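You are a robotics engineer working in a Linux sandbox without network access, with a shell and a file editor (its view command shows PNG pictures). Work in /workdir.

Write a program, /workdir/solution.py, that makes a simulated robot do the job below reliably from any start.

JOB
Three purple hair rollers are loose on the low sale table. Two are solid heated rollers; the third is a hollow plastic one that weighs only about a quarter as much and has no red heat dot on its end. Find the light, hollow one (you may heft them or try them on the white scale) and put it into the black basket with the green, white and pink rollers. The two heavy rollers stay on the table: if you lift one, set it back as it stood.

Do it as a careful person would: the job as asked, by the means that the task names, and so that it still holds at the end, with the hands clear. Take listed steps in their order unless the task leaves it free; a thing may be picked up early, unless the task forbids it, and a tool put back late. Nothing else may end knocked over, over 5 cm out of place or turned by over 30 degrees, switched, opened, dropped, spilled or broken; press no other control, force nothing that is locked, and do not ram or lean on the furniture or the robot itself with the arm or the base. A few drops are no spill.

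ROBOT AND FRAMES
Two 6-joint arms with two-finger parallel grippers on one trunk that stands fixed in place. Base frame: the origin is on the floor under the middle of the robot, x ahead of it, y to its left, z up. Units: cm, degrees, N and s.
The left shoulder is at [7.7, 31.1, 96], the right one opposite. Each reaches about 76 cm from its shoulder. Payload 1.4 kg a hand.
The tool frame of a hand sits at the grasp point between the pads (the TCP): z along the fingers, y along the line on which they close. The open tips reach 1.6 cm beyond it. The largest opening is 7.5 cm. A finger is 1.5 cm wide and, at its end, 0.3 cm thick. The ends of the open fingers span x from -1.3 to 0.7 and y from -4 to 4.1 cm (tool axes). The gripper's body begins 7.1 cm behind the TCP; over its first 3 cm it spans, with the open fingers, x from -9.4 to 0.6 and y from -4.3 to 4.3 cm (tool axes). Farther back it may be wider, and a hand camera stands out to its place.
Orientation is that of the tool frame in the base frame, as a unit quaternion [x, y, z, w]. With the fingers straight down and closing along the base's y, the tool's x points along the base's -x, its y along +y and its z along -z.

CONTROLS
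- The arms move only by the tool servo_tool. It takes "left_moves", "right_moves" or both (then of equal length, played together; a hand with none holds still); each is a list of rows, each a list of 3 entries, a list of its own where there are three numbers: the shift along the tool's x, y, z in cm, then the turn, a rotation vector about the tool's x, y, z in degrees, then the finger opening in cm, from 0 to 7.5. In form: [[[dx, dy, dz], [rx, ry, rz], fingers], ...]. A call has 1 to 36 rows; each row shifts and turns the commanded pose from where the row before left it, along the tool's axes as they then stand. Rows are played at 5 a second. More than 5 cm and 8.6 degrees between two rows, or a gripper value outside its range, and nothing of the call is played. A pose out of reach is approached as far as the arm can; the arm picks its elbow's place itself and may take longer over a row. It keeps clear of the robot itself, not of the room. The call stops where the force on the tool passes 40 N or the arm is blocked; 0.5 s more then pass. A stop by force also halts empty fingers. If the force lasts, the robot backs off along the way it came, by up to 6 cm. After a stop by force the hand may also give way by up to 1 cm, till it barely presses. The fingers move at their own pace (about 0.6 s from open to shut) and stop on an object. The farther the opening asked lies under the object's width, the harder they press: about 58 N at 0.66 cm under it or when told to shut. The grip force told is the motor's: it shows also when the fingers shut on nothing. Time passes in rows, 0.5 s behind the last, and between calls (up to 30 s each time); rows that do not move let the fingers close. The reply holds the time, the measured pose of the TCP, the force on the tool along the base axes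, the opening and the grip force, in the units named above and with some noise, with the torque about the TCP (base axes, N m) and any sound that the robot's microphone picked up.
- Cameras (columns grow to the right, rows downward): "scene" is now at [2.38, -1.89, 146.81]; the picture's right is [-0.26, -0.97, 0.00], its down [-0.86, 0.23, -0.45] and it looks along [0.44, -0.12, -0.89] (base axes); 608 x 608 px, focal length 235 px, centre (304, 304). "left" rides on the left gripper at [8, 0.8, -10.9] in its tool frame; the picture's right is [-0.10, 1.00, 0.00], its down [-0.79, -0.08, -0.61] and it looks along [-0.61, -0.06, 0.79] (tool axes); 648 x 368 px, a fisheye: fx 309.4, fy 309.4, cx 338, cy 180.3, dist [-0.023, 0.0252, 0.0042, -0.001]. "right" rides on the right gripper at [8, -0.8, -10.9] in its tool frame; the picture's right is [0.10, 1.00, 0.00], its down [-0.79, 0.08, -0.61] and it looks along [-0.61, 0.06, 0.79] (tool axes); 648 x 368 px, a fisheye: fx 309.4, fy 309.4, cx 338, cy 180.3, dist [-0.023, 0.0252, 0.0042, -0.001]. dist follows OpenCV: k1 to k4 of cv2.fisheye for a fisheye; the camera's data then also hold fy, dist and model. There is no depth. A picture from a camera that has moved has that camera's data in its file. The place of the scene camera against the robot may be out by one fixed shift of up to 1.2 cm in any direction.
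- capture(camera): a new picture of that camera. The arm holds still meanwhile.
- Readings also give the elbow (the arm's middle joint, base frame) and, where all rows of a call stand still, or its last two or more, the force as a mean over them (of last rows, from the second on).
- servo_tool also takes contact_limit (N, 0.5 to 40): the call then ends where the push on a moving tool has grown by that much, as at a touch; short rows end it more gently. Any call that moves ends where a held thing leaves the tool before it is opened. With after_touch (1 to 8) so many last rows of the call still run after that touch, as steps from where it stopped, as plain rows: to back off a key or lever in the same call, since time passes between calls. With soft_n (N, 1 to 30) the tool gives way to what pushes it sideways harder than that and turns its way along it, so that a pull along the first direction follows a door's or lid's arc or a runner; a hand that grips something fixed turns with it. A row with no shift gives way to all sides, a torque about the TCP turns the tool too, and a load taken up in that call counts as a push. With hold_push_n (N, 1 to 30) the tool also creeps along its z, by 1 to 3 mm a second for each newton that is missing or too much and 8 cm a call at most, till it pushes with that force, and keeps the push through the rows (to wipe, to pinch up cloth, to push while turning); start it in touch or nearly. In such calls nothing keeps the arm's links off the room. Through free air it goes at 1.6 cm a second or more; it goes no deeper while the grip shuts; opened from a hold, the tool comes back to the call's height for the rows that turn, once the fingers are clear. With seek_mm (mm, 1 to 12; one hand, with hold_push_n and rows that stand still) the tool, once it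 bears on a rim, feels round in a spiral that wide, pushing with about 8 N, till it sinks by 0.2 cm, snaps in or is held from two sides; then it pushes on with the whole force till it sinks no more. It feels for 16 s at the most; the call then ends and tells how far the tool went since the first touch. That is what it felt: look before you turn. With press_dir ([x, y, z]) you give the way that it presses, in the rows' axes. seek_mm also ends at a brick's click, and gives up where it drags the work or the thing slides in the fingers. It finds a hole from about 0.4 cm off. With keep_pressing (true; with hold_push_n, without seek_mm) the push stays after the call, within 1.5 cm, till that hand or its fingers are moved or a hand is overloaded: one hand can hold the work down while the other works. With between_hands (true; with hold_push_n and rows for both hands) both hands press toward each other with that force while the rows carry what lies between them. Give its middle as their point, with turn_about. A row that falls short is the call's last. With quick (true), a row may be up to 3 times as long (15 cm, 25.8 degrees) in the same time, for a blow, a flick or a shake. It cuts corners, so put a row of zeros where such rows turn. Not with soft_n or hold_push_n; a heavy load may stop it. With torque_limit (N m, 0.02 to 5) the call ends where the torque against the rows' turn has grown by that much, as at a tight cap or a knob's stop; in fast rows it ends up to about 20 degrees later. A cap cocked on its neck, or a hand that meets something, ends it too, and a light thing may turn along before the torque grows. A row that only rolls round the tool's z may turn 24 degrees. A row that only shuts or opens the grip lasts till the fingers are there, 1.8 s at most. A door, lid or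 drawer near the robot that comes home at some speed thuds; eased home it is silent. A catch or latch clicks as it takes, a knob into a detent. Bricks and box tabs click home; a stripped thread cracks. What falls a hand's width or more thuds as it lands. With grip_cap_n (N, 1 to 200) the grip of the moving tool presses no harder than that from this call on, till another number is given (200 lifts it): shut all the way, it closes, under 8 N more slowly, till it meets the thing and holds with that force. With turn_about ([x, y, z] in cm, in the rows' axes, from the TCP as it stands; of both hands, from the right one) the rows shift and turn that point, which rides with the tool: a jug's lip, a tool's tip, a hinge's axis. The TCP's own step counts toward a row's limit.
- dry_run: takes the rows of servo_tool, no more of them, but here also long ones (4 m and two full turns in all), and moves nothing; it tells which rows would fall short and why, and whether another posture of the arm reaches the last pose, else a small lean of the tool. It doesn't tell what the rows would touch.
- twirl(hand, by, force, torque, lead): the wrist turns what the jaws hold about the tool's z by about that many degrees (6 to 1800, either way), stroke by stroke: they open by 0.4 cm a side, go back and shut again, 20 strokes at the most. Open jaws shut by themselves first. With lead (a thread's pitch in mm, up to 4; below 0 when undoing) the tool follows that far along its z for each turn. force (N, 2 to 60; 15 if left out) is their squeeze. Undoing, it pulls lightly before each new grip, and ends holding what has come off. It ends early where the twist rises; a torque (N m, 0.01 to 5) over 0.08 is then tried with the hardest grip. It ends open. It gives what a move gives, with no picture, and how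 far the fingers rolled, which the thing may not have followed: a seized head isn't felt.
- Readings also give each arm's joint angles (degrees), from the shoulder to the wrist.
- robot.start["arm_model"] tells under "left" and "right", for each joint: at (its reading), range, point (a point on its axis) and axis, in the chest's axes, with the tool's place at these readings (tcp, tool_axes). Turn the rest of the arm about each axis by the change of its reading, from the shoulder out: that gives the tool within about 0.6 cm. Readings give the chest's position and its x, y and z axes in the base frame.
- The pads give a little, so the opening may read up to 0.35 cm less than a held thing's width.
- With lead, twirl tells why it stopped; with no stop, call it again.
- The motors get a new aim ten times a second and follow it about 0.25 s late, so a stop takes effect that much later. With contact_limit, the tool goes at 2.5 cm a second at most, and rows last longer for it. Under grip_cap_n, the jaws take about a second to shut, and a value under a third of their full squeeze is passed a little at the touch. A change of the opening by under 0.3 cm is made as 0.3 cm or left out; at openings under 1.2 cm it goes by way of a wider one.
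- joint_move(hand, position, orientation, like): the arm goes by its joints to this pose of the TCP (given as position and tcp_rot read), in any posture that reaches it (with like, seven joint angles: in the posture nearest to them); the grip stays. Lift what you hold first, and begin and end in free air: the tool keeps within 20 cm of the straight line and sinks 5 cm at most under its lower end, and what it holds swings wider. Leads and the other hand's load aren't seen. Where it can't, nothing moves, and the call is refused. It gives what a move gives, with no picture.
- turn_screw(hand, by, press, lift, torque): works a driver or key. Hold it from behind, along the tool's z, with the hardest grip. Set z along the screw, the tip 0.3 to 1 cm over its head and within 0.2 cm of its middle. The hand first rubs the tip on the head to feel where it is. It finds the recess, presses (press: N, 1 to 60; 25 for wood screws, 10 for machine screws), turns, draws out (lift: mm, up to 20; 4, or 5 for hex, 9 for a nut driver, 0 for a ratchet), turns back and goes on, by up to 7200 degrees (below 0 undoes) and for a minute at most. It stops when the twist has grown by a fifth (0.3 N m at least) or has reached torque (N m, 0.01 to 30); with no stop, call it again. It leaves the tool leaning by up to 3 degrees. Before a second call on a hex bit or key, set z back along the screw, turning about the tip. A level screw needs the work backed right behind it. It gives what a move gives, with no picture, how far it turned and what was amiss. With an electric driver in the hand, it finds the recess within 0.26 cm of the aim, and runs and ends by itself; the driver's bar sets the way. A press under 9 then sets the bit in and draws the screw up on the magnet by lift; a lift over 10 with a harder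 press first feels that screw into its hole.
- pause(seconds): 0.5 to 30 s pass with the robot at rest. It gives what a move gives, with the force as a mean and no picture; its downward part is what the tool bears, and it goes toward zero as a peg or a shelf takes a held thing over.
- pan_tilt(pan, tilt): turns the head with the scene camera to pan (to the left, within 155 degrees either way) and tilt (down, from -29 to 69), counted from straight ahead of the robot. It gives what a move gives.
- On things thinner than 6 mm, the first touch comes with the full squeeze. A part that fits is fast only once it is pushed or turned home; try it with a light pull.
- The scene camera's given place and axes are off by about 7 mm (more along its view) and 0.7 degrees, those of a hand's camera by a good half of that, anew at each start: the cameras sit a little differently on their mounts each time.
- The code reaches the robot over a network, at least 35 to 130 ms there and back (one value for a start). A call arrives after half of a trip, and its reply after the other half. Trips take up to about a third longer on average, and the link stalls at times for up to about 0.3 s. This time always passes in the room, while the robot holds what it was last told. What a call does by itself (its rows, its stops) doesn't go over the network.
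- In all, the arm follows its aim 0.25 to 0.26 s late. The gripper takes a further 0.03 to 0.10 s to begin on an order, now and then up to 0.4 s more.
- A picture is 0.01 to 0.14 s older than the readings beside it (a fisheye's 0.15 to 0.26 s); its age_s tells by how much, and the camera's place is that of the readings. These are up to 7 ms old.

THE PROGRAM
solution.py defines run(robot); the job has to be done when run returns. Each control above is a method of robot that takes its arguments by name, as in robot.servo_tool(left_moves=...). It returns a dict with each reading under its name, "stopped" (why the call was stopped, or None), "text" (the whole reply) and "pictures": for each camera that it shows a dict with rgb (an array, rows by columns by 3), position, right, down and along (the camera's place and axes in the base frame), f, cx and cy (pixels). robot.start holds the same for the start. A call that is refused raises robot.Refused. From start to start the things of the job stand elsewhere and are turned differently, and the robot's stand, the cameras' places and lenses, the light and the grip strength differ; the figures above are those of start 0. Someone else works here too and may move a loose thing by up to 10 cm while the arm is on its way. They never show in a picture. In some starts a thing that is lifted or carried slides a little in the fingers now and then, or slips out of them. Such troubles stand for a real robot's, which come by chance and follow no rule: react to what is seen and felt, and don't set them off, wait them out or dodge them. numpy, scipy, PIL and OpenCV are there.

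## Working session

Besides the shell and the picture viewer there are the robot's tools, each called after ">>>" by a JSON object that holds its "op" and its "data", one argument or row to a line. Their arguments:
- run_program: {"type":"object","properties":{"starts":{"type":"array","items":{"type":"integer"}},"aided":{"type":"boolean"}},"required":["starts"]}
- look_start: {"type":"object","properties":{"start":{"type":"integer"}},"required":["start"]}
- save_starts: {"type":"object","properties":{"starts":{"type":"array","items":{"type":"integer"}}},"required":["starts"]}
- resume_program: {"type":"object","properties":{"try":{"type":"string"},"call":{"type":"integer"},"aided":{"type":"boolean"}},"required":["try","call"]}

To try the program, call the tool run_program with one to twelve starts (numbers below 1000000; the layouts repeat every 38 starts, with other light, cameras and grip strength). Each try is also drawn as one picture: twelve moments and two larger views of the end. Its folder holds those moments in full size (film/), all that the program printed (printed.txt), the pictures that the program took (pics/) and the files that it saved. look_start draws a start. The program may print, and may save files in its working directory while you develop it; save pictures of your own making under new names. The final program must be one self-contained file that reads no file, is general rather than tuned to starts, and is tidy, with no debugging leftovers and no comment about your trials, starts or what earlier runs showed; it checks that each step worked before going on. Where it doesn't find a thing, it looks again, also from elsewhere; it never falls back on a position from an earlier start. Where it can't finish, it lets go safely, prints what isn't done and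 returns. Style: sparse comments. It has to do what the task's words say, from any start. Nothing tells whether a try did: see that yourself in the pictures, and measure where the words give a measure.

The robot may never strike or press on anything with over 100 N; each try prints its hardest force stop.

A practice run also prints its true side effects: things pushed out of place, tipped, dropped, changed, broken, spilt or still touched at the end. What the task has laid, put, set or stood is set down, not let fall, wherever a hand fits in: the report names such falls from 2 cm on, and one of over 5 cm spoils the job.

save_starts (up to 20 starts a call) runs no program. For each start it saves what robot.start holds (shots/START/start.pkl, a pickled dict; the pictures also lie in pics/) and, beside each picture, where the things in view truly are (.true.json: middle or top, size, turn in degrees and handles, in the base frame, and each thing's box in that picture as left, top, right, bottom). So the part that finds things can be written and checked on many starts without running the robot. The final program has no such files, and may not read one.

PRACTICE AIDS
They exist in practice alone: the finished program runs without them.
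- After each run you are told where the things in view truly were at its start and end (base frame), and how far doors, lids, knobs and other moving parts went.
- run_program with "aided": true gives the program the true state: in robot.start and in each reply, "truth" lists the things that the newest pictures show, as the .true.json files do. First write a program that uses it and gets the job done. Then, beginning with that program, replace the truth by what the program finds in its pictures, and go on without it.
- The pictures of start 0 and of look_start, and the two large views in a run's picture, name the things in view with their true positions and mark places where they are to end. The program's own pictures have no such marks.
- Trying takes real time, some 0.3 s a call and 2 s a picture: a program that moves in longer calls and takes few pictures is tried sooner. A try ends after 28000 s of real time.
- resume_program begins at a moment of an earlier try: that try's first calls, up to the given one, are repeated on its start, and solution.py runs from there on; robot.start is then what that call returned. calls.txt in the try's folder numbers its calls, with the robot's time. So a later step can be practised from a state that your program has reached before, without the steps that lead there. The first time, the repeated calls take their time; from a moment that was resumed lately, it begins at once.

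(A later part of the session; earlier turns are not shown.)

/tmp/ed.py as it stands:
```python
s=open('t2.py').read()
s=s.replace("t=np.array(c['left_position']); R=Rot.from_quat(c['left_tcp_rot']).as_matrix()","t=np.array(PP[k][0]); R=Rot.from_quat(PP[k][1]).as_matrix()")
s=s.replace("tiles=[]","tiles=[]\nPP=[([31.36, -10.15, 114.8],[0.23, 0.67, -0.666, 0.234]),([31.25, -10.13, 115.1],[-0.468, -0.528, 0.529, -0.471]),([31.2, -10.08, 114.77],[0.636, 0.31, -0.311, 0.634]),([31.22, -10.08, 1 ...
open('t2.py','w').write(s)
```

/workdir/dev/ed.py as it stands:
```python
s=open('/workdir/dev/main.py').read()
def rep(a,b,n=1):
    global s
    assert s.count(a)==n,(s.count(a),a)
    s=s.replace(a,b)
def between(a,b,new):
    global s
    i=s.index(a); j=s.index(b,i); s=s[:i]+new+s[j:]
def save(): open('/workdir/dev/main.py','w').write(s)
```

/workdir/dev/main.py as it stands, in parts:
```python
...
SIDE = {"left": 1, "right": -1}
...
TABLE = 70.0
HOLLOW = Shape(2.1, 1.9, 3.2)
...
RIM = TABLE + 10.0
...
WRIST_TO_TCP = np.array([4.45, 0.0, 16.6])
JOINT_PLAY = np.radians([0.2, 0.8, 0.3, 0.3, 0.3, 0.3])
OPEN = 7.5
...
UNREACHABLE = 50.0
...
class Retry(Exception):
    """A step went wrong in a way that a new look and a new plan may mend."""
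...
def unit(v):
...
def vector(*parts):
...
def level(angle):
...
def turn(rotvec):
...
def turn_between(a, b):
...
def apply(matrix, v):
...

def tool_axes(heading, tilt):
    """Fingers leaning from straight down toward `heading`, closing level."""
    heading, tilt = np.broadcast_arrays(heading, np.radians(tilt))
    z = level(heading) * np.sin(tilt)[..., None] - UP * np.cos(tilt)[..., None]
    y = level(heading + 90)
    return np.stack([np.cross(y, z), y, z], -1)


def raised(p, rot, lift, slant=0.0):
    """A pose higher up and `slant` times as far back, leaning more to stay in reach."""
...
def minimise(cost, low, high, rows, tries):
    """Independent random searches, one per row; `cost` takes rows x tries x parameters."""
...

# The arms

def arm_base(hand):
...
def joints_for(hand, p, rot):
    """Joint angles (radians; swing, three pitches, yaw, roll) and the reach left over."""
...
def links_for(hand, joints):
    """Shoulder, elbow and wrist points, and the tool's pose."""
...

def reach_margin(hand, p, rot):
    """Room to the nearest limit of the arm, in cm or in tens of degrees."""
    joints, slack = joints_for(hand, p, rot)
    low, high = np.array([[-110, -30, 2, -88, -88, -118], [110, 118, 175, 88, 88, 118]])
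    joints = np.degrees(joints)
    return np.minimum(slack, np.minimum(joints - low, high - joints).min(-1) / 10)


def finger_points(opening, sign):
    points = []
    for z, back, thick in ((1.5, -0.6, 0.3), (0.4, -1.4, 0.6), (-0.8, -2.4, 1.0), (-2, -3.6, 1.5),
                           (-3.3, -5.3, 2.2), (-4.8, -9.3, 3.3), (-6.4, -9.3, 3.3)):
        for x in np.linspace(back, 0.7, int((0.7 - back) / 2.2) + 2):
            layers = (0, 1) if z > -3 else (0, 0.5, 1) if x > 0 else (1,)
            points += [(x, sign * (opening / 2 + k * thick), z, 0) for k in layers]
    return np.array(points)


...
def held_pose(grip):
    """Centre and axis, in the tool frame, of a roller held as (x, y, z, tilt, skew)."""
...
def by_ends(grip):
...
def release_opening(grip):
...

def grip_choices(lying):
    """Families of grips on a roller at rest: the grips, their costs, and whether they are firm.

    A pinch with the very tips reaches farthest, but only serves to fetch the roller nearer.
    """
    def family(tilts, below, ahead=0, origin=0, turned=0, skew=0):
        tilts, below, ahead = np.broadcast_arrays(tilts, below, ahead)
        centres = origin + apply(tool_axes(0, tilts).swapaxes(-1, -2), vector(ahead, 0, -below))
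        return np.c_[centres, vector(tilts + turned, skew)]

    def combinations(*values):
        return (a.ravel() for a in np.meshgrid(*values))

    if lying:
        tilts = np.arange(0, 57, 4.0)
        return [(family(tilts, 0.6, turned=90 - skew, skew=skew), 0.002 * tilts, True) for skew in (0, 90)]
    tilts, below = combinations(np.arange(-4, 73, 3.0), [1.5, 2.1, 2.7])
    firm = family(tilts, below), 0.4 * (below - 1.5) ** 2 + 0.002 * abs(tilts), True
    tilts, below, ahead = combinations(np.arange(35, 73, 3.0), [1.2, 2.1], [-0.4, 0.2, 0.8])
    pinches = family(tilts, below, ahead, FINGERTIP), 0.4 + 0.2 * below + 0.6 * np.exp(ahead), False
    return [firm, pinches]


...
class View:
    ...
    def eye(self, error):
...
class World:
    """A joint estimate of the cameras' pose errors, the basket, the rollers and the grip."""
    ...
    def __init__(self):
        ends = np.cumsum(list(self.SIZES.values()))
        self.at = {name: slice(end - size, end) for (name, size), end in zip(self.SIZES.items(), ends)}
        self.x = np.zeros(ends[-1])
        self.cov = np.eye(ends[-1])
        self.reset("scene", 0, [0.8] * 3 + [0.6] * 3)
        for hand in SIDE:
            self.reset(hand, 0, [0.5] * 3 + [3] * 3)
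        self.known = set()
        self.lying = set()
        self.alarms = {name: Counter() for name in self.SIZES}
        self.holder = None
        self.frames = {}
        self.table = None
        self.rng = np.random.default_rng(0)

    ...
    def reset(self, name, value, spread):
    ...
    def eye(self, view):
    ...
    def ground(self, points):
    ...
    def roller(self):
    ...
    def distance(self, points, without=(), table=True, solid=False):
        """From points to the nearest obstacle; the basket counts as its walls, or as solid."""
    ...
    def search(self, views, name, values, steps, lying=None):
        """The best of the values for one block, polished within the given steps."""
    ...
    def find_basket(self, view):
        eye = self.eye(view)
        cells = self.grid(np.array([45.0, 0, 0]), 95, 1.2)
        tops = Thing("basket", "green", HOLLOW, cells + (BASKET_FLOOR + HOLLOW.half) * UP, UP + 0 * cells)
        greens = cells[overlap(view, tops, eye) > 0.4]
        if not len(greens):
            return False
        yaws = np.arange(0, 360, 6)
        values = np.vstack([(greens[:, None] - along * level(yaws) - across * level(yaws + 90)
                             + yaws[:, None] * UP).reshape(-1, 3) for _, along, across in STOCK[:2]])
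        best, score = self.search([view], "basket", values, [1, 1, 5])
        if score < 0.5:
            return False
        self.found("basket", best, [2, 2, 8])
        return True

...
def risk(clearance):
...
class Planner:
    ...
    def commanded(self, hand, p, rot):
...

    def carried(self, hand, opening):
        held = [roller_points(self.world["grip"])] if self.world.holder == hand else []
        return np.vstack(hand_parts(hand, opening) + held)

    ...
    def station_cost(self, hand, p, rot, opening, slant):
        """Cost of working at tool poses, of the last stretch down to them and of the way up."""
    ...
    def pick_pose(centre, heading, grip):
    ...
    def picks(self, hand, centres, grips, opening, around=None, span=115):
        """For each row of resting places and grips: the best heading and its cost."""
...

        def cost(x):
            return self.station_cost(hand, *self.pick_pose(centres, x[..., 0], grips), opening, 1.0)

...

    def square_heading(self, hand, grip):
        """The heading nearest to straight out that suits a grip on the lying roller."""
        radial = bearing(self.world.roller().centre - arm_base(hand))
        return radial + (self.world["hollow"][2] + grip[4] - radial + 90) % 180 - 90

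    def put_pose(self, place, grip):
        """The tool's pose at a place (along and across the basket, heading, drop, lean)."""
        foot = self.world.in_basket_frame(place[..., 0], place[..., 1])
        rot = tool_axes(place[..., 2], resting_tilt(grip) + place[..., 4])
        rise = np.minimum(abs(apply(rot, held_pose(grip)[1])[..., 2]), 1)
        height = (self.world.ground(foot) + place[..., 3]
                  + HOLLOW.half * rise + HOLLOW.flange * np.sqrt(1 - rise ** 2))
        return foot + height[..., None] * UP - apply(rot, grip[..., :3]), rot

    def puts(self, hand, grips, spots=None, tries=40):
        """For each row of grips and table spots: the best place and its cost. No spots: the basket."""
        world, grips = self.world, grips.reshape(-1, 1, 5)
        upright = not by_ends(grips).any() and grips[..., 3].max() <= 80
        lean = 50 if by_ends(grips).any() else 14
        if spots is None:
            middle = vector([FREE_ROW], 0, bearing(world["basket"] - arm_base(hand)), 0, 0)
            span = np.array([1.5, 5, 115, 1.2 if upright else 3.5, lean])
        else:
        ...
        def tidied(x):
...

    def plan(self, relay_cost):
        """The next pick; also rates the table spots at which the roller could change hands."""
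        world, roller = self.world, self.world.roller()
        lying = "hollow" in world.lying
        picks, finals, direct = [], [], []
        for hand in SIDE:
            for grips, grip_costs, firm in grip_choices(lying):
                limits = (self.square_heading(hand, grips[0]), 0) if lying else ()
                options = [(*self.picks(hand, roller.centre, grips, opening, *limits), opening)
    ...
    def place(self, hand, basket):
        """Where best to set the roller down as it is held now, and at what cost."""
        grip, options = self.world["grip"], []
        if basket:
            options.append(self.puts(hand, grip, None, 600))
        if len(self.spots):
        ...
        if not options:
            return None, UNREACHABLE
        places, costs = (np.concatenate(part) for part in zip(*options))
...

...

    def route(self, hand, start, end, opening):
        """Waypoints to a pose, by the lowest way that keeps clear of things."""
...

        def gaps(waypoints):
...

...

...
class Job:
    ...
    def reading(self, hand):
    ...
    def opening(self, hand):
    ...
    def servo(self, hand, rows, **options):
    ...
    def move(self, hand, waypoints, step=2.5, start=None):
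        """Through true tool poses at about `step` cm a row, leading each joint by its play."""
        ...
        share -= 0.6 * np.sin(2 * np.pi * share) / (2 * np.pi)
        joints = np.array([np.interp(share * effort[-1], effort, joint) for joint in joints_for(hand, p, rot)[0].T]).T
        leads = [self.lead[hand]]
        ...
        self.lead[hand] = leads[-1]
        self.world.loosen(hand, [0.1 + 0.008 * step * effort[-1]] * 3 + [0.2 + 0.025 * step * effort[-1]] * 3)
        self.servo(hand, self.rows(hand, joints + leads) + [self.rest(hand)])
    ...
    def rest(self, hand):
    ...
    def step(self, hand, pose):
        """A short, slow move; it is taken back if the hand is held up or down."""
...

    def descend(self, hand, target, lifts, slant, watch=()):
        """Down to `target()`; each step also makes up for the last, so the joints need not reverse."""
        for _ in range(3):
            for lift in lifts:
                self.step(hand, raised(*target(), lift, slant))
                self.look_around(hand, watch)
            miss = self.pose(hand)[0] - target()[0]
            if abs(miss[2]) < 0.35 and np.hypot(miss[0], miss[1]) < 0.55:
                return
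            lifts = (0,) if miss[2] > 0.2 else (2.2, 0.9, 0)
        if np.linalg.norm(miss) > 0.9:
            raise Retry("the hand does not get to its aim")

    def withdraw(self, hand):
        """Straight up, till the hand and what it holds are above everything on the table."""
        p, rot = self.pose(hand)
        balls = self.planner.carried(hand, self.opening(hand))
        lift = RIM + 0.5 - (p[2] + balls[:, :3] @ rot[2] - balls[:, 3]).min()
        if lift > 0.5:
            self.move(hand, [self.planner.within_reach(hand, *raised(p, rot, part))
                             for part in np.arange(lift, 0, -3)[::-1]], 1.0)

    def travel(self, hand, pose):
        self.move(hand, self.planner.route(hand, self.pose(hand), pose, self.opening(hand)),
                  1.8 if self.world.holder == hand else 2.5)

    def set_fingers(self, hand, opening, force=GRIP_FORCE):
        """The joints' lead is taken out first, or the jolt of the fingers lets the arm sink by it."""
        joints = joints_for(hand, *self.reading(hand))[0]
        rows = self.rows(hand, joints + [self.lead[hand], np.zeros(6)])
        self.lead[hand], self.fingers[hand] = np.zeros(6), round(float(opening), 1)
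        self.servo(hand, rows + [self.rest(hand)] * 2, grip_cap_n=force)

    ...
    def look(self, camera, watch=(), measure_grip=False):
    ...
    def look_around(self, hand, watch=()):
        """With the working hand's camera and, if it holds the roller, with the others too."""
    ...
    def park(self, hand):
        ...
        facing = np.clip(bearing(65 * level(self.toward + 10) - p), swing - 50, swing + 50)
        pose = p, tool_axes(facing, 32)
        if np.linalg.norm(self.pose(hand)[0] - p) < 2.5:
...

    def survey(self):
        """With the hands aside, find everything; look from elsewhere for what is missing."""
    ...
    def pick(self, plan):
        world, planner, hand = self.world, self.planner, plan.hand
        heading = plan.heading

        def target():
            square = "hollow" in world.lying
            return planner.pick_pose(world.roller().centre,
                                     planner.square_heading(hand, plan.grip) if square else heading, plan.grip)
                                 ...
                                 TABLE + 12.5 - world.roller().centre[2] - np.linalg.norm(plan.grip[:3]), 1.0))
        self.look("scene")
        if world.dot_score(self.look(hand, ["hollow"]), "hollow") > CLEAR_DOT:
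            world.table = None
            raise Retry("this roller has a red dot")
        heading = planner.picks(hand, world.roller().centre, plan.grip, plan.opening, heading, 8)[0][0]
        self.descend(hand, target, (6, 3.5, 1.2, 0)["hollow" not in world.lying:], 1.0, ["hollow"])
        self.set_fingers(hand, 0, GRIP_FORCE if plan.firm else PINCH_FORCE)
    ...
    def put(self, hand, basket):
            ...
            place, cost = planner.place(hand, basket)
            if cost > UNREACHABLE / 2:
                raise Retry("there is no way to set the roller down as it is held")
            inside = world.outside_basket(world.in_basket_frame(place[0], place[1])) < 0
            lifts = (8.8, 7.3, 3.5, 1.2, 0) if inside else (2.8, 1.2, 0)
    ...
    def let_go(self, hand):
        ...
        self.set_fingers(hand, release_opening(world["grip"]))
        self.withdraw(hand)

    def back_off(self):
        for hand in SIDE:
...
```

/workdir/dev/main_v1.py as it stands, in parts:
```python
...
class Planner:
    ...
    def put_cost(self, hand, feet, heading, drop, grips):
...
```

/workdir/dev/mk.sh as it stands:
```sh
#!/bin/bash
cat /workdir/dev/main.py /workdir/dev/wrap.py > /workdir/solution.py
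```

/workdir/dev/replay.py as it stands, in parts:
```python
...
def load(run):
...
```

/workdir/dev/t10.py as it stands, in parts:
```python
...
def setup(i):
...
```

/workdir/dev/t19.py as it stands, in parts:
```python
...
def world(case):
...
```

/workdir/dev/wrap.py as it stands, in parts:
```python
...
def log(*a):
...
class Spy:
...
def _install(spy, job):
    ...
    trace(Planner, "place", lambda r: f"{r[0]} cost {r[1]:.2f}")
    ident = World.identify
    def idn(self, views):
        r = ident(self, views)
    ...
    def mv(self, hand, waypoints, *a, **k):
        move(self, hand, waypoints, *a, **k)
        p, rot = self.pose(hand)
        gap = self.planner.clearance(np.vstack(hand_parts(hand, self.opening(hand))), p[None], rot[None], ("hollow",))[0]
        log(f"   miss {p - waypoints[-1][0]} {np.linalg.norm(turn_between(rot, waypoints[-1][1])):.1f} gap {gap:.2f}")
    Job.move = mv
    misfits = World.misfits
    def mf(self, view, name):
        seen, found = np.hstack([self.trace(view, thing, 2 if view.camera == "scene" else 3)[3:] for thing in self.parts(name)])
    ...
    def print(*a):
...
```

```bash
cd /workdir/dev; cat > t31.py <<'E'
import glob,re,numpy as np,replay as R,main as M,pickle,os
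from scipy.spatial.transform import Rotation
if not os.path.exists('/tmp/errs.pkl'):
  D=[]
  for f in sorted(glob.glob('/workdir/runs/01[45]*/log.txt')):
    run=f.split('/')[-2]
    if run=='014_start37': continue
    rec,snap=R.load(run)
    for hand in M.SIDE:
        seq={}
        for l in open(f):
            m=re.match(r'#(\d+) (?:see|idle) '+hand+r'.*? err \[([^]]*)\]',l)
            if m and 'REJ' not in l and "lost ['" not in l:
                n=int(m[1]); r=[x[2] for x in rec[:n+1] if hand+'_position' in x[2]][-1]
                key=tuple(np.round(r[hand+'_position'],0))
                seq[key,sum(1 for x in rec[:n] if hand+'_moves' in x[1])]=(np.array(r[hand+'_position']),Rotation.from_quat(r[hand+'_tcp_rot']).as_matrix(),np.array(m[2].split(),float))
        if len(seq)>2: D.append((run,hand,list(seq.values())))
  pickle.dump(D,open('/tmp/errs.pkl','wb'))
D=pickle.load(open('/tmp/errs.pkl','rb'))
def J(hand,p,rot):
    q=M.joints_for(hand,p,rot)[0]
    pts,p0,r0=M.links_for(hand,q)
    _,p1,r1=M.links_for(hand,q+np.radians(0.1)*np.eye(6))
    j=10*np.c_[(p1-p0)@r0,M.turn_between(r0,r1)].T
    out=M.level(np.degrees(q[0]))
    lever=[(pts[3]-pts[0])@out/50,(pts[3]-pts[1])@out/30,(p0-pts[2])@out/15]
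    return np.c_[j,j[:,1:4]*lever,np.eye(6),np.r_[r0.T,np.zeros((3,3))]]
def run(sig,show=False):
    res=[];Z=[]
    for run,hand,seq in D:
        x=np.zeros(18);P=np.diag(np.square(sig)).astype(float);last=None
        for p,rot,e in seq:
            H=J(hand,p,rot)
            if last is not None:
                d=np.linalg.norm(p-last[0]); P[9:15,9:15]+=np.diag(np.square([.05+.005*d]*3+[.1+.01*d]*3))
                if d>12: res.append((e-H@x,e-last[2]))
            S=H@P@H.T+np.diag(np.square([.1]*3+[.15]*3));K=P@H.T@np.linalg.inv(S);x=x+K@(e-H@x);P=P-K@H@P;last=p,rot,e
        Z.append(x)
    res=np.array(res); print(len(res),np.sqrt((res**2).mean(0)).round(2).tolist(),abs(res).max(0).round(1).tolist())
    if show: print(np.mean(Z,0).round(1),np.std(Z,0).round(1))
run([1.5]*3+[2.5]*3+[0]*3+[.3]*3+[.4]*3+[.5]*3,True)
run([1.5]*3+[2.5]*3+[1]*3+[.3]*3+[.4]*3+[.5]*3,True)
run([.7]*3+[2.5]*3+[0]*3+[.5]*3+[.4]*3+[.5]*3,True)
run([.7]*3+[2.5]*3+[0]*3+[.5]*3+[1.5]*3+[.5]*3)
E
python t31.py
```

```text
91 [[0.42, 0.55, 0.43, 0.66, 0.61, 0.57], [0.6, 0.6, 0.38, 1.62, 1.5, 1.03]] [[1.4, 2.3, 1.1, 1.7, 1.6, 1.8], [2.4, 2.1, 1.1, 4.6, 5.9, 3.1]]
[-0.1  0.3 -0.2  0.8  0.1  0.4  0.   0.   0.   0.1 -0.1 -0.   0.  -0.   0.1  0.   0.   0. ] [0.5 0.7 1.  2.1 1.6 2.  0.  0.  0.  0.3 0.5 0.5 0.7 0.6 0.4 0.6 0.4 0.2]
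91 [[0.46, 0.55, 0.42, 0.68, 0.59, 0.58], [0.6, 0.6, 0.38, 1.62, 1.5, 1.03]] [[1.8, 2.3, 1.3, 1.7, 1.5, 1.8], [2.4, 2.1, 1.1, 4.6, 5.9, 3.1]]
[-0.1  0.  -0.   0.9  0.1  0.3  0.3 -0.1  0.   0.1 -0.1  0.   0.  -0.   0.1  0.1  0.  -0. ] [0.5 0.9 0.9 2.1 1.6 1.9 0.5 0.4 0.4 0.3 0.5 0.5 0.6 0.6 0.4 0.6 0.3 0.2]
91 [[0.34, 0.44, 0.38, 0.67, 0.58, 0.57], [0.6, 0.6, 0.38, 1.62, 1.5, 1.03]] [[1.1, 1.5, 1.1, 1.7, 1.5, 1.9], [2.4, 2.1, 1.1, 4.6, 5.9, 3.1]]
[-0.   0.3 -0.2  0.9  0.1  0.4  0.   0.   0.   0.1 -0.1  0.   0.  -0.   0.1  0.1 -0.   0.1] [0.5 0.5 0.6 2.1 1.6 2.  0.  0.  0.  0.4 0.6 0.6 0.7 0.6 0.4 0.6 0.4 0.2]
91 [[0.35, 0.47, 0.39, 0.64, 0.66, 0.52], [0.6, 0.6, 0.38, 1.62, 1.5, 1.03]] [[1.6, 1.8, 1.1, 1.7, 2.3, 2.1], [2.4, 2.1, 1.1, 4.6, 5.9, 3.1]]
```

```bash
cd /workdir/dev; cat >> t31.py <<'E'
print()
for name,cols in (('wrist+tool',[3,4,5,9,10,11]),('wrist+base',[3,4,5,15,16,17]),('joints',[0,1,2,3,4,5])):
    res=[]
    for run_,hand,seq in D:
        for a,b in zip(seq,seq[1:]):
            if np.linalg.norm(a[0]-b[0])>12: res.append(b[2]-J(hand,*b[:2])[:,cols]@np.linalg.solve(J(hand,*a[:2])[:,cols],a[2]))
    res=np.array(res);print(name,np.sqrt((res**2).mean(0)),abs(res).max(0))
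E
python t31.py | tail -3; grep -n "corrected(\|commanded(\|\.frame\|frames\|\.eye(" main.py
```

```text
wrist+tool [0.51 0.6  0.42 0.71 0.71 0.73] [1.87 1.36 1.16 2.25 2.07 2.82]
wrist+base [0.42 0.55 0.37 0.71 0.71 0.73] [1.48 1.65 1.13 2.25 2.07 2.82]
joints [7.12e+10 5.05e+10 4.15e+10 6.94e-01 1.01e+00 7.44e-01] [6.79e+11 4.82e+11 3.96e+11 1.97e+00 3.27e+00 2.71e+00]
94:def corrected(p, rot, error):
292:        self.frame = picture["position"] - rot @ mount[0], rot
313:        p, rot = corrected(*self.frame, error)
433:        self.cov = np.eye(ends[-1])
441:        self.frames = {}
463:        return view.eye(self[view.camera])
490:            p, rot = corrected(*self.frames[self.holder], x[..., self.at[self.holder]])
530:        eye = self.eye(view)
554:        eye = self.eye(view)
566:            scores = sum(overlap(view, thing, self.eye(view)) for view in views for thing in things)
585:        eye = self.eye(view)
602:                                    if overlap(view, self.parts(other)[0], self.eye(view)) > 0.15])
619:        eye = self.eye(view)
653:        block, eye = self.at[view.camera], self.eye(view)
661:            eyes = view.eye(self[view.camera] + draws @ root.T)
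671:        scores = overlap(view, self.parts("grip", self.variants("grip", values))[0], self.eye(view))
690:                nudged = self.x + np.vstack([np.zeros(len(prior)), 0.01 * np.eye(len(prior))])
691:                eyes = view.eye(nudged[:, block])
708:        eye = self.eye(view)
808:        uv = view.project(cells + TABLE * UP, self.eye(view))
846:    def commanded(self, hand, p, rot):
867:        margin = np.min([reach_margin(hand, *self.commanded(hand, *pose)) for pose in path], 0)
993:        margin = reach_margin(hand, *self.commanded(hand, p, rot))
995:            first, last = (joints_for(hand, *self.commanded(hand, *pose))[0] for pose in (start, end))
996:            p, rot = corrected(*links_for(hand, first + share * (last - first))[1:], self.world[hand])
1002:            if reach_margin(hand, *self.commanded(hand, p, rot)) > 0.2:
1046:        self.mounts = {"scene": (np.zeros(3), np.eye(3))}
1056:        return corrected(*self.reading(hand), self.world[hand])
1076:        p, rot = self.planner.commanded(hand, *(np.concatenate(part) for part in zip(*legs)))
1152:            world.frames[hand] = view.frame if own else self.reading(hand)
1153:            p, rot = corrected(*world.frames[hand], world[hand])
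1158:        return view.without(groups, world.eye(view))
```

```bash
cd /workdir/dev; python - <<'E'
from ed import *
between('def corrected(','def tool_axes(','')
between('def reach_margin(','def finger_points(','''def wrist_offsets(error):
    return np.radians(error) * [0, 0, 0, 1, 1, 1]


def corrected(part, p, rot, error):
    """A read pose as it truly is: shifted, and turned at the wrist joints or, for the head, in place."""
    if part not in SIDE:
        return p + error[..., :3], rot @ turn(error[..., 3:])
    joints = joints_for(part, p, rot)[0]
    _, turned_p, turned_rot = links_for(part, joints + wrist_offsets(error))
    return p + error[..., :3] + turned_p - links_for(part, joints)[1], turned_rot


def inward(hand, p, rot):
    return unit((arm_base(hand) - p + rot @ WRIST_TO_TCP) * [1, 1, 0])


''')
rep('corrected(*self.frame, error)','corrected(self.camera, *self.frame, error)')
rep('corrected(*self.frames[self.holder],','corrected(self.holder, *self.frames[self.holder],')
rep('corrected(*self.reading(hand),','corrected(hand, *self.reading(hand),')
rep('corrected(*world.frames[hand],','corrected(hand, *world.frames[hand],')
rep('self.reset(hand, 0, [0.5] * 3 + [3] * 3)','self.reset(hand, 0, [0.8] * 3 + [3] * 3)')
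rep('if score < 0.5:','if score < 0.42:')
rep('JOINT_PLAY =','JOINT_RANGE = np.array([[-110, -30, 2, -88, -88, -118], [110, 118, 175, 88, 88, 118]])\nJOINT_PLAY =')
between('    def commanded(','    def carried(','''    def joints(self, hand, p, rot):
        """The joint readings at a true pose, and the reach left over."""
        error = self.world[hand]
        joints, slack = joints_for(hand, p - error[:3], rot)
        return joints - wrist_offsets(error), slack

    def margin(self, hand, p, rot):
        """Room to the nearest limit of the arm, in cm or in tens of degrees."""
        joints, slack = self.joints(hand, p, rot)
        room = np.minimum(np.degrees(joints) - JOINT_RANGE[0], JOINT_RANGE[1] - np.degrees(joints))
        return np.minimum(slack, room.min(-1) / 10)

''')
rep('[reach_margin(hand, *self.commanded(hand, *pose)) for pose in path]','[self.margin(hand, *pose) for pose in path]')
between('        margin = reach_margin(hand, *self.commanded(hand, p, rot))\n        if margin.min()','    def route(','''        margin = self.margin(hand, p, rot)
        if margin.min() < min(margin[0], margin[-1], 0.3) - 0.05:
            first, last = (self.joints(hand, *pose)[0] for pose in (start, end))
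            p, rot = corrected(hand, *links_for(hand, first + share * (last - first))[1:], self.world[hand])
        return p, rot

    def within_reach(self, hand, p, rot):
        nearer = p + np.arange(0, 16, 0.1)[:, None] * inward(hand, p, rot)
        return nearer[np.argmax(self.margin(hand, nearer, rot[None]) > 0.2)], rot

''')
rep('''        p, rot = self.planner.commanded(hand, *(np.concatenate(part) for part in zip(*legs)))
''','''        p, rot = (np.concatenate(part) for part in zip(*legs))
''')
rep('for joint in joints_for(hand, p, rot)[0].T]).T','for joint in self.planner.joints(hand, p, rot)[0].T]).T')
rep('[0.1 + 0.008 * step * effort[-1]] * 3 + [0.2 + 0.025 * step * effort[-1]] * 3','[0.1 + 0.009 * step * effort[-1]] * 3 + [0.2 + 0.018 * step * effort[-1]] * 3')
rep('''# The arms
''','''def improved(cost, x, span):
    """`x`, or else a clearly cheaper choice within `span` of it."""
    def with_change(y):
        return cost(y) + 0.1 * (((y - x) / np.maximum(span, 1e-9)) ** 2).sum(-1)

    best, costs = minimise(with_change, x - span, x + span, 1, 120)
    return best[0] if costs[0] < cost(x[None, None])[0, 0] - 0.1 else x


# The arms
''')
rep('''def grip_choices(''','''def leaning(grip, lean):
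    """The same grip with the tool tilted farther."""
    return np.concatenate([apply(turn(vector(0, lean, 0)), grip[:3]), vector(grip[3] + lean, grip[4])], -1)


def grip_choices(''')
rep('''    def square_heading(''','''    def adjusted_pick(self, plan):
        """The planned pick, turned and tilted a little to suit the latest estimates."""
        hand, centre, lying = plan.hand, self.world.roller().centre, "hollow" in self.world.lying

        def cost(x):
            pose = self.pick_pose(centre, x[..., 0], leaning(plan.grip, x[..., 1]))
            return self.station_cost(hand, *pose, plan.opening, 1.0)

        heading = self.square_heading(hand, plan.grip) if lying else plan.heading
        heading, lean = improved(cost, vector(heading, 0), [0 if lying else 6, 3])
        return plan._replace(heading=heading, grip=leaning(plan.grip, lean))

    def square_heading(''')
between('''        def cost(x):
            place = tidied(x)''','    def plan(','''        best, costs = minimise(lambda x: self.put_cost(hand, tidied(x), grips), (middle - span)[:, None],
                               (middle + span)[:, None], max(len(grips), len(middle)), tries)
        return tidied(best), costs

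    def adjusted_put(self, hand, place):
        """A planned place, changed a little to suit the latest estimates, and its cost."""
        def cost(x):
            return self.put_cost(hand, x, self.world["grip"])

        place = improved(cost, place, [0.6, 0.6, 3, 0.8, 5])
        return place, cost(place[None])[0]

''')
rep('''        height = (self.world.ground(foot) + place[..., 3]
''','''        height = (self.world.ground(foot) + np.maximum(place[..., 3], 0)
''')
rep('''    def puts(self''','''    def put_cost(self, hand, place, grip):
        p, rot = self.put_pose(place, grip)
        centre, axis = held_pose(grip)
        room = np.min([self.world.distance(p + apply(rot, centre + k * axis), ("hollow",), table=False)
                       for k in (-1.8, 1.8)], 0) - HOLLOW.flange
        drop, lean = np.maximum(place[..., 3], 0), place[..., 4] * ~by_ends(grip)
        return (self.station_cost(hand, p, rot, release_opening(grip), 0.0) + 0.7 * risk(room)
                + 0.4 * drop + 0.2 * drop ** 2 + 0.008 * lean ** 2)

    def puts(self''')
between('    def descend(','    def set_fingers(','''    def descend(self, hand, target, lifts, slant, watch=()):
        """Down to `target()`; each step also makes up for the last, so the joints need not reverse."""
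        for _ in range(3):
            for lift in lifts:
                self.step(hand, self.planner.within_reach(hand, *raised(*target(lift > 0), lift, slant)))
                self.look_around(hand, watch)
            miss = self.pose(hand)[0] - self.planner.within_reach(hand, *target())[0]
            if abs(miss[2]) < 0.35 and np.hypot(miss[0], miss[1]) < 0.55:
                break
            lifts = (0,) if miss[2] > 0.2 else (2.2, 0.9, 0)
        if np.linalg.norm(self.pose(hand)[0] - target()[0]) > 0.9:
            raise Retry("the hand does not get to its aim")

    def go(self, hand, waypoints, step):
        self.move(hand, waypoints, step)
        if np.linalg.norm(self.pose(hand)[0] - waypoints[-1][0]) > 3:
            raise Retry("the hand stopped short")

    def withdraw(self, hand):
        """Straight up, till the hand and what it holds are above everything on the table."""
        p, rot = self.pose(hand)
        balls = self.planner.carried(hand, self.opening(hand))
        lift = RIM + 0.5 - (p[2] + balls[:, :3] @ rot[2] - balls[:, 3]).min()
        if lift > 0.5:
            self.go(hand, [self.planner.within_reach(hand, *raised(p, rot, part))
                           for part in np.arange(lift, 0, -3)[::-1]], 1.0)

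    def travel(self, hand, pose):
        self.go(hand, self.planner.route(hand, self.pose(hand), pose, self.opening(hand)),
                1.8 if self.world.holder == hand else 2.5)

''')
between('''        pose = p, tool_axes(facing, 32)''','    def survey(','''        if np.linalg.norm(self.pose(hand)[0] - p) > 4:
            self.travel(hand, (p, tool_axes(facing, 32)))

''')
between('''        heading = plan.heading
''','''        self.look("scene")
''','''
        def target(adjust=False):
            nonlocal plan
            plan = planner.adjusted_pick(plan) if adjust else plan
            return planner.pick_pose(world.roller().centre, plan.heading, plan.grip)

        self.set_fingers(hand, plan.opening)
        lift = TABLE + 12.5 - world.roller().centre[2] - np.linalg.norm(plan.grip[:3])
        self.travel(hand, planner.within_reach(hand, *raised(*target(), lift, 1.0)))
''')
rep('''        heading = planner.picks(hand, world.roller().centre, plan.grip, plan.opening, heading, 8)[0][0]
''','')
rep('''        def target():
            return planner.put_pose(place, world["grip"])
''','''        def target(adjust=False):
            nonlocal place, cost
            place, cost = planner.adjusted_put(hand, place) if adjust else (place, cost)
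            if cost > UNREACHABLE / 2:
                raise Retry("there is no way to set the roller down as it is held")
            return planner.put_pose(place, world["grip"])
''')
rep('''            if cost > UNREACHABLE / 2:
                raise Retry("there is no way to set the roller down as it is held")
            inside''','''            inside''')
rep('''            self.withdraw(hand)

    def delivered''','''            p, rot = self.pose(hand)
            if self.planner.joints(hand, p, rot)[1] < 0.05:
                self.servo(hand, [[(0.6 * inward(hand, p, rot) @ rot).tolist(), *self.rest(hand)[1:]]])
            self.withdraw(hand)

    def delivered''')
save()
w=open('wrap.py').read()
w=w.replace('''gap {gap:.2f}")''','''gap {gap:.2f} slack {self.planner.margin(hand, p, rot):.2f}")''')
w=w.replace('''    ident = World.identify
''','''    imp = improved
    def im(cost, x, span):
        r = imp(cost, x, span)
        if r is not x: log(f"< adjust {r - x} cost {cost(x[None, None])[0, 0]:.2f} -> {cost(r[None, None])[0, 0]:.2f}")
        return r
    globals()["improved"] = im
    ident = World.identify
''')
open('wrap.py','w').write(w)
E
./mk.sh; python t10.py 6 23; python - <<'E'
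import t10,main as M,numpy as np,time
j,w,T=t10.setup(6); w.reset('left',[.5,-.4,.3,3,-4,2],[1]*6)
p=j.planner.plan(0.3); t=time.time(); print(p,j.planner.adjusted_pick(p),time.time()-t)
pose=j.planner.pick_pose(w.roller().centre,p.heading,p.grip)
q=j.planner.joints('left',*pose)[0]; c=M.corrected('left',*M.links_for('left',q)[1:],w['left']); print(c[0]-pose[0],M.turn_between(c[1],pose[1]))
print(j.planner.within_reach('left',pose[0]+[3,0,0],pose[1])[0]-pose[0])
w.reset('grip',p.grip,[1]*5); pl,c=j.planner.place('left',True); print(pl,c,j.planner.adjusted_put('left',pl))
E
```

```text
6  | l c=2.56 tilt 59/0 d 1.7 op 7.5 3s -> [  5.8  16.2 -26.4   0.   -1.8] 2.17 | r c=1.65 tilt 41/0 d 1.7 op 7.5 5s -> [ 2.8  1.2 29.1  0.   0. ] 1.43
23  | l c=4.14 tilt 62/0 d 0.2 op 7.5 3s -> [-17.2  16.2 -40.    0.   -1. ] 2.53 | r c=2.05 tilt 53/0 d 1.1 op 7.5 5s -> [ 2.9 -0.  18.   0.9  0. ] 1.77
Pick(cost=np.float64(2.4542381106088045), hand='left', grip=array([ 1.2,  0. ,  0.8, 56. ,  0. ]), heading=np.float64(-16.290524412368082), opening=7.5, firm=True) Pick(cost=np.float64(2.4542381106088045), hand='left', grip=array([ 1.2,  0. ,  0.8, 56. ,  0. ]), heading=np.float64(-16.290524412368082), opening=7.5, firm=True) 0.08955621719360352
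[-0.  0.  0.] [ 0. -0. -0.]
[0.9 0.5 0. ]
[  6.4  16.6 -29.2   0.   -0.9] 2.1177187378825897 (array([  6.4,  16.6, -29.2,   0. ,  -0.9]), np.float64(0.03863515823843581))
```

```bash
cd /workdir/dev; python - <<'E'
from ed import *
rep('return None, UNREACHABLE','return np.zeros(5), UNREACHABLE')
save()
E
./mk.sh; cat > st.py <<'E'
import sys,glob,re
for f in sorted(glob.glob(f'/workdir/runs/{sys.argv[1]}*/log.txt')):
    L=open(f).read().splitlines(); out=f.split('/')[-2][9:].ljust(5); gap=sl=9; miss=''; adj=0
    for l in L:
        l=re.sub(r' +',' ',l).replace('[ ','[').replace(' ]',']')
        m=re.search(r'miss (\[.*\]) ([\d.]+) gap (\S+) slack (\S+)',l)
        if m: miss=m[1]; gap=min(gap,float(m[3])); sl=min(sl,float(m[4]))
        adj+=l.startswith('< adjust')
        if l.startswith('> put'): out+=f' |g{gap:.1f} s{sl:.1f} a{adj}'; gap=sl=9; adj=0
        if l.startswith('> let_go'): out+=f' put g{gap:.1f} s{sl:.1f} a{adj} {miss}'; gap=sl=9; adj=0
    T='\n'.join(L)
    print(out,'rej',T.count('REJECTED'),'pan',T.count('pan_tilt'),'retry',T.count('Trying'))
E
```

```text
(no output)
```

>>> {"op": "run_program", "data": {
  "starts": [44,74,38,41,42,43,45,47,48,49]
}}

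```text
start 44: the program ran to its end; ended at 113 s after 77 calls; force stops 0; side effects: none; picture: runs/020_start44/film.png
truly, at the start (base frame, cm): hair roller middle [74.1, 11.9, 73.2], turned -56.0 degrees; roller basket middle [65.8, -12.6, 75.0], turned 54.0 degrees; heated roller middle [62.7, 10.0, 73.0], turned -50.0 degrees; heated roller middle [88.6, 6.9, 73.0], turned -179.0 degrees; hair clip box middle [27.5, 66.7, 86.7], turned -2.0 degrees; hair net box middle [38.4, 66.3, 88.5], turned -5.0 degrees; hair net box middle [39.5, 66.3, 118.0], turned -2.0 degrees; perm rod box middle [15.4, 67.1, 85.0], turned 0.0 degrees; hair bead box middle [2.1, 67.6, 88.5], turned -4.0 degrees; hair roller middle [58.2, -16.9, 73.5], turned 54.0 degrees; hair roller middle [61.4, -12.7, 73.5], turned 54.0 degrees; hair roller middle [63.9, -21.1, 73.5], turned 54.0 degrees; hair roller middle [67.0, -16.8, 73.5], turned 54.0 degrees
truly, at the end (base frame, cm): hair roller middle [66.0, -9.9, 73.5], turned -57.0 degrees; roller basket middle [65.8, -12.6, 75.0], turned 54.0 degrees; heated roller middle [62.7, 10.0, 73.0], turned -50.0 degrees; heated roller middle [88.6, 6.9, 73.0], turned -179.0 degrees; hair net box middle [38.4, 66.3, 88.5], turned -5.0 degrees; hair net box middle [39.5, 66.3, 118.0], turned -2.0 degrees; hair roller middle [58.3, -16.9, 73.5], turned 54.0 degrees; hair clip box middle [27.5, 66.7, 86.7], turned -2.0 degrees; hair clip box middle [28.6, 66.3, 121.5], turned 0.0 degrees; hair roller middle [63.9, -21.1, 73.5], turned 54.0 degrees; hair roller middle [61.4, -12.7, 73.5], turned 54.0 degrees
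truly, parts that move: dye scale tare button slides from 0 (shut) to 2 (open) mm: -0 at the start, -0 to -0 on the way, -0 at the end
Done: the hollow roller is in the basket.
calls 77 pictures 47 t 112.8

start 74: the program ran to its end; ended at 118 s after 82 calls; force stops 0; side effects: none; picture: runs/020_start74/film.png
truly, at the start (base frame, cm): hair roller middle [70.4, 6.1, 73.2], turned 157.0 degrees; roller basket middle [64.7, -14.4, 75.0], turned -98.0 degrees; heated roller middle [55.7, 7.1, 73.0], turned 8.0 degrees; heated roller middle [84.9, 11.3, 73.0], turned 166.0 degrees; hair roller middle [60.1, -21.7, 73.5], turned -98.0 degrees; hair roller middle [61.6, -11.2, 73.5], turned -98.0 degrees; hair roller middle [62.3, -5.9, 73.5], turned -98.0 degrees
truly, at the end (base frame, cm): hair roller middle [63.8, -17.2, 73.5], turned -124.0 degrees; roller basket middle [64.7, -14.4, 75.0], turned -98.0 degrees; heated roller middle [55.7, 7.1, 73.0], turned 8.0 degrees; heated roller middle [84.9, 11.3, 73.0], turned 166.0 degrees; hair net box middle [35.3, 63.9, 88.5], turned -4.0 degrees; hair net box middle [36.5, 63.9, 118.0], turned 0.0 degrees; hair roller middle [60.1, -21.7, 73.5], turned -98.0 degrees; hair clip box middle [24.4, 64.1, 86.7], turned -1.0 degrees; hair clip box middle [25.5, 63.7, 121.5], turned 1.0 degrees
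truly, parts that move: dye scale tare button slides from 0 (shut) to 2 (open) mm: -0 at the start, -0 to -0 on the way, -0 at the end
Done: the hollow roller is in the basket.
calls 82 pictures 50 t 117.4

start 38: the program ran to its end; ended at 112 s after 77 calls; force stops 0; side effects: none; picture: runs/020_start38/film.png
truly, at the start (base frame, cm): hair roller middle [65.5, 11.3, 73.2], turned 3.0 degrees; roller basket middle [65.6, -9.7, 75.0], turned 167.0 degrees; heated roller middle [48.6, 8.4, 73.0], turned 77.0 degrees; heated roller middle [75.3, 12.2, 73.0], turned 53.0 degrees; hair roller middle [57.1, -11.3, 73.5], turned 167.0 degrees; hair roller middle [58.7, -4.5, 73.5], turned 167.0 degrees
truly, at the end (base frame, cm): hair roller middle [62.8, -9.1, 73.5], turned 8.0 degrees; roller basket middle [65.6, -9.7, 75.0], turned 167.0 degrees; heated roller middle [48.6, 8.4, 73.0], turned 77.0 degrees; heated roller middle [75.3, 12.2, 73.0], turned 53.0 degrees; hair net box middle [36.4, 66.1, 118.0], turned -4.0 degrees; hair net box middle [35.2, 66.2, 88.5], turned -7.0 degrees; hair clip box middle [24.4, 67.0, 86.7], turned -4.0 degrees; hair clip box middle [25.4, 66.6, 121.5], turned -2.0 degrees; hair roller middle [57.1, -11.3, 73.5], turned 167.0 degrees
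Done: the hollow roller is in the basket.
calls 77 pictures 47 t 111.6

start 41: the program ran to its end; ended at 110 s after 77 calls; force stops 0; side effects: none; picture: runs/020_start41/film.png
truly, at the start (base frame, cm): hair roller middle [68.4, 1.4, 73.2], turned 122.0 degrees; roller basket middle [62.9, -21.2, 75.0], turned -178.0 degrees; heated roller middle [50.3, 8.3, 73.0], turned -41.0 degrees; heated roller middle [82.5, 2.6, 73.0], turned -99.0 degrees; hair clip box middle [29.0, 64.2, 86.7], turned -5.0 degrees; hair net box middle [39.9, 63.2, 88.5], turned -8.0 degrees; perm rod box middle [17.0, 65.4, 85.0], turned -3.0 degrees; hair net box middle [41.0, 63.1, 118.0], turned -5.0 degrees; hair bead box middle [3.7, 66.6, 88.5], turned -8.0 degrees; hair roller middle [54.9, -17.9, 73.5], turned -178.0 degrees; hair roller middle [55.1, -24.9, 73.5], turned -178.0 degrees
truly, at the end (base frame, cm): hair roller middle [59.9, -21.2, 73.5], turned 115.0 degrees; roller basket middle [62.9, -21.2, 75.0], turned -178.0 degrees; heated roller middle [50.3, 8.3, 73.0], turned -41.0 degrees; heated roller middle [82.5, 2.6, 73.0], turned -99.0 degrees; hair net box middle [41.0, 63.1, 118.0], turned -5.0 degrees; hair roller middle [55.1, -24.9, 73.5], turned -178.0 degrees; hair net box middle [39.9, 63.2, 88.5], turned -8.0 degrees; hair clip box middle [30.1, 63.7, 121.5], turned -4.0 degrees; hair clip box middle [29.0, 64.2, 86.7], turned -5.0 degrees; hair roller middle [54.9, -17.9, 73.5], turned -178.0 degrees; perm rod box middle [18.0, 65.4, 119.7], turned -4.0 degrees; hair roller middle [65.7, -24.6, 73.5], turned -178.0 degrees
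Done: the hollow roller is in the basket.
calls 77 pictures 47 t 110.2

start 42: the program ran to its end; ended at 69 s after 46 calls; force stops 0; side effects: none; picture: runs/020_start42/film.png
truly, at the start (base frame, cm): hair roller middle [68.6, -1.3, 73.2], turned -66.0 degrees; roller basket middle [69.7, -20.3, 75.0], turned -12.0 degrees; heated roller middle [49.7, -6.4, 73.0], turned -73.0 degrees; heated roller middle [86.5, 4.2, 73.0], turned -117.0 degrees; hair clip box middle [27.7, 62.4, 86.7], turned -6.0 degrees; hair net box middle [38.5, 61.3, 88.5], turned -8.0 degrees; perm rod box middle [15.7, 63.5, 85.0], turned -3.0 degrees; hair net box middle [39.6, 61.2, 118.0], turned -5.0 degrees; hair bead box middle [2.4, 64.8, 88.5], turned -8.0 degrees; hair roller middle [61.1, -22.0, 73.5], turned -12.0 degrees; hair roller middle [62.6, -15.2, 73.5], turned -12.0 degrees; hair roller middle [66.3, -23.1, 73.5], turned -12.0 degrees; hair roller middle [67.8, -16.3, 73.5], turned -12.0 degrees
truly, at the end (base frame, cm): hair roller middle [71.5, -21.5, 73.5], turned -4.0 degrees; roller basket middle [69.7, -20.3, 75.0], turned -12.0 degrees; heated roller middle [49.7, -6.4, 73.0], turned -73.0 degrees; heated roller middle [86.5, 4.2, 73.0], turned -117.0 degrees; hair net box middle [39.6, 61.2, 118.0], turned -5.0 degrees; hair net box middle [38.5, 61.3, 88.5], turned -8.0 degrees; hair clip box middle [28.7, 61.9, 121.5], turned -4.0 degrees; hair clip box middle [27.7, 62.4, 86.7], turned -6.0 degrees; hair roller middle [61.1, -22.0, 73.5], turned -12.0 degrees; perm rod box middle [16.6, 63.6, 119.7], turned -4.0 degrees; hair roller middle [66.2, -23.1, 73.5], turned -12.0 degrees; hair roller middle [62.6, -15.2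, 73.5], turned -12.0 degrees; perm rod box middle [15.7, 63.5, 85.0], turned -3.0 degrees
truly, parts that move: dye scale tare button slides from 0 (shut) to 2 (open) mm: -0 at the start, -0 to -0 on the way, -0 at the end
Done: the hollow roller is in the basket.
calls 46 pictures 28 t 68.6

start 43: the program ran to its end; ended at 105 s after 61 calls; force stops 0; side effects: none; picture: runs/020_start43/film.png
truly, at the start (base frame, cm): hair roller middle [59.8, 11.3, 73.2], turned 0.0 degrees; roller basket middle [59.1, -11.4, 75.0], turned -170.0 degrees; heated roller middle [52.9, 8.4, 73.0], turned -1.0 degrees; heated roller middle [72.0, 12.6, 73.0], turned -178.0 degrees; hair net box middle [29.8, 66.2, 88.5], turned 1.0 degrees; hair clip box middle [18.9, 65.5, 86.7], turned 4.0 degrees; perm rod box middle [6.9, 64.7, 85.0], turned 6.0 degrees; hair roller middle [50.7, -9.3, 73.5], turned -170.0 degrees; hair roller middle [52.0, -16.2, 73.5], turned -170.0 degrees; hair roller middle [61.2, -7.4, 73.5], turned -170.0 degrees; hair roller middle [62.4, -14.3, 73.5], turned -170.0 degrees; hair roller middle [66.4, -6.5, 73.5], turned -170.0 degrees
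truly, at the end (base frame, cm): hair roller middle [56.0, -11.2, 73.5], turned -42.0 degrees; roller basket middle [59.1, -11.4, 75.0], turned -170.0 degrees; heated roller middle [52.9, 8.4, 73.0], turned -1.0 degrees; heated roller middle [72.0, 12.6, 73.0], turned -178.0 degrees; hair roller middle [52.0, -16.2, 73.5], turned -170.0 degrees; hair net box middle [30.9, 66.3, 118.0], turned 4.0 degrees; hair net box middle [29.8, 66.2, 88.5], turned 1.0 degrees
truly, parts that move: dye scale tare button slides from 0 (shut) to 2 (open) mm: -0 at the start, -0 to -0 on the way, -0 at the end
Trying again: the fingers did not close on the roller
Done: the hollow roller is in the basket.
calls 61 pictures 36 t 104.6

start 45: the program ran to its end; ended at 125 s after 82 calls; force stops 0; side effects: none; picture: runs/020_start45/film.png
truly, at the start (base frame, cm): hair roller middle [70.8, 2.9, 73.2], turned -22.0 degrees; roller basket middle [52.5, -16.3, 75.0], turned -178.0 degrees; heated roller middle [55.6, 11.3, 73.0], turned -179.0 degrees; heated roller middle [84.5, 4.9, 73.0], turned 146.0 degrees; hair net box middle [30.4, 63.9, 88.5], turned -5.0 degrees; hair clip box middle [19.5, 64.4, 86.7], turned -2.0 degrees; hair roller middle [44.5, -13.1, 73.5], turned -178.0 degrees; hair roller middle [44.7, -20.1, 73.5], turned -178.0 degrees; perm rod box middle [7.4, 65.0, 85.0], turned 0.0 degrees; hair roller middle [55.1, -12.8, 73.5], turned -178.0 degrees; hair roller middle [55.3, -19.8, 73.5], turned -178.0 degrees; hair roller middle [60.4, -12.6, 73.5], turned -178.0 degrees; hair roller middle [60.6, -19.6, 73.5], turned -178.0 degrees
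truly, at the end (base frame, cm): hair roller middle [49.4, -16.3, 73.5], turned -95.0 degrees; roller basket middle [52.5, -16.3, 75.0], turned -178.0 degrees; heated roller middle [55.6, 11.3, 73.0], turned -179.0 degrees; heated roller middle [84.5, 4.9, 73.0], turned 146.0 degrees; hair roller middle [44.7, -20.1, 73.5], turned -178.0 degrees; hair roller middle [44.5, -13.1, 73.5], turned -178.0 degrees; hair roller middle [55.3, -19.8, 73.5], turned -178.0 degrees; hair net box middle [31.5, 63.9, 118.0], turned -2.0 degrees; hair net box middle [30.4, 63.9, 88.5], turned -5.0 degrees; hair roller middle [60.6, -19.6, 73.5], turned -178.0 degrees; hair roller middle [55.1, -12.8, 73.5], turned -178.0 degrees; hair clip box middle [20.5, 64.0, 121.5], turned -1.0 degrees; hair clip box middle [19.5, 64.4, 86.7], turned -2.0 degrees; hair roller middle [60.4, -12.6, 73.5], turned -178.0 degrees
truly, parts that move: dye scale tare button slides from 0 (shut) to 2 (open) mm: -0 at the start, -0 to -0 on the way, -0 at the end
Done: the hollow roller is in the basket.
calls 82 pictures 51 t 124.0

start 47: the program ran to its end; ended at 64 s after 45 calls; force stops 0; side effects: none; picture: runs/020_start47/film.png
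truly, at the start (base frame, cm): hair roller middle [73.9, 16.0, 73.2], turned 179.0 degrees; roller basket middle [59.1, -6.5, 75.0], turned -3.0 degrees; heated roller middle [72.9, 10.2, 73.0], turned -81.0 degrees; heated roller middle [80.3, 12.8, 73.0], turned -71.0 degrees; hair roller middle [50.9, -9.6, 73.5], turned -3.0 degrees; hair roller middle [51.2, -2.6, 73.5], turned -3.0 degrees; hair roller middle [56.2, -9.9, 73.5], turned -3.0 degrees; hair roller middle [56.5, -2.9, 73.5], turned -3.0 degrees
truly, at the end (base frame, cm): hair roller middle [61.3, -6.5, 73.5], turned 127.0 degrees; roller basket middle [59.1, -6.5, 75.0], turned -3.0 degrees; heated roller middle [72.9, 10.2, 73.0], turned -81.0 degrees; heated roller middle [80.3, 12.8, 73.0], turned -71.0 degrees; hair roller middle [50.9, -9.6, 73.5], turned -3.0 degrees; hair roller middle [56.2, -9.9, 73.5], turned -3.0 degrees; hair net box middle [34.0, 69.9, 118.0], turned 0.0 degrees; hair net box middle [32.8, 69.9, 88.5], turned -3.0 degrees
Done: the hollow roller is in the basket.
calls 45 pictures 28 t 63.3

start 48: the program ran to its end; ended at 135 s after 86 calls; force stops 0; side effects: none; picture: runs/020_start48/film.png
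truly, at the start (base frame, cm): hair roller middle [65.2, 6.4, 73.2], turned 111.0 degrees; roller basket middle [64.3, -14.1, 75.0], turned -107.0 degrees; heated roller middle [58.1, 6.2, 73.0], turned 121.0 degrees; heated roller middle [81.1, 10.4, 73.0], turned -141.0 degrees; hair roller middle [58.6, -20.6, 73.5], turned -107.0 degrees; hair roller middle [61.8, -10.5, 73.5], turned -107.0 degrees; hair roller middle [63.3, -5.4, 73.5], turned -107.0 degrees; hair roller middle [65.3, -22.6, 73.5], turned -107.0 degrees
truly, at the end (base frame, cm): hair roller middle [64.0, -16.1, 73.5], turned 178.0 degrees; roller basket middle [64.3, -14.1, 75.0], turned -107.0 degrees; heated roller middle [58.1, 6.2, 73.0], turned 121.0 degrees; heated roller middle [81.1, 10.4, 73.0], turned -141.0 degrees
truly, parts that move: dye scale tare button slides from 0 (shut) to 2 (open) mm: -0 at the start, -0 to -0 on the way, -0 at the end
Trying again: not where it was: hollow
Done: the hollow roller is in the basket.
calls 86 pictures 51 t 134.7

start 49: the program ran to its end; ended at 68 s after 45 calls; force stops 0; side effects: none; picture: runs/020_start49/film.png
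truly, at the start (base frame, cm): hair roller middle [64.8, 5.5, 73.2], turned -36.0 degrees; roller basket middle [62.7, -16.5, 75.0], turned -19.0 degrees; heated roller middle [56.5, 3.3, 73.0], turned 82.0 degrees; heated roller middle [77.5, 4.1, 73.0], turned 165.0 degrees; hair net box middle [35.1, 63.2, 88.5], turned -4.0 degrees; hair clip box middle [24.2, 63.5, 86.7], turned -1.0 degrees; perm rod box middle [12.1, 63.7, 85.0], turned 1.0 degrees; hair roller middle [54.0, -17.2, 73.5], turned -19.0 degrees; hair roller middle [56.3, -10.6, 73.5], turned -19.0 degrees; hair roller middle [59.0, -18.9, 73.5], turned -19.0 degrees; hair roller middle [61.3, -12.3, 73.5], turned -19.0 degrees
truly, at the end (base frame, cm): hair roller middle [64.3, -17.8, 73.5], turned -12.0 degrees; roller basket middle [62.7, -16.5, 75.0], turned -19.0 degrees; heated roller middle [56.5, 3.3, 73.0], turned 82.0 degrees; heated roller middle [77.5, 4.1, 73.0], turned 165.0 degrees; hair net box middle [35.1, 63.2, 88.5], turned -4.0 degrees; hair net box middle [36.2, 63.2, 118.0], turned -1.0 degrees
truly, parts that move: dye scale tare button slides from 0 (shut) to 2 (open) mm: -0 at the start, -0 to -0 on the way, -0 at the end
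Done: the hollow roller is in the basket.
calls 45 pictures 28 t 67.3
```

```bash
cd /workdir/dev; python st.py 016
```

```text
(no output)
```

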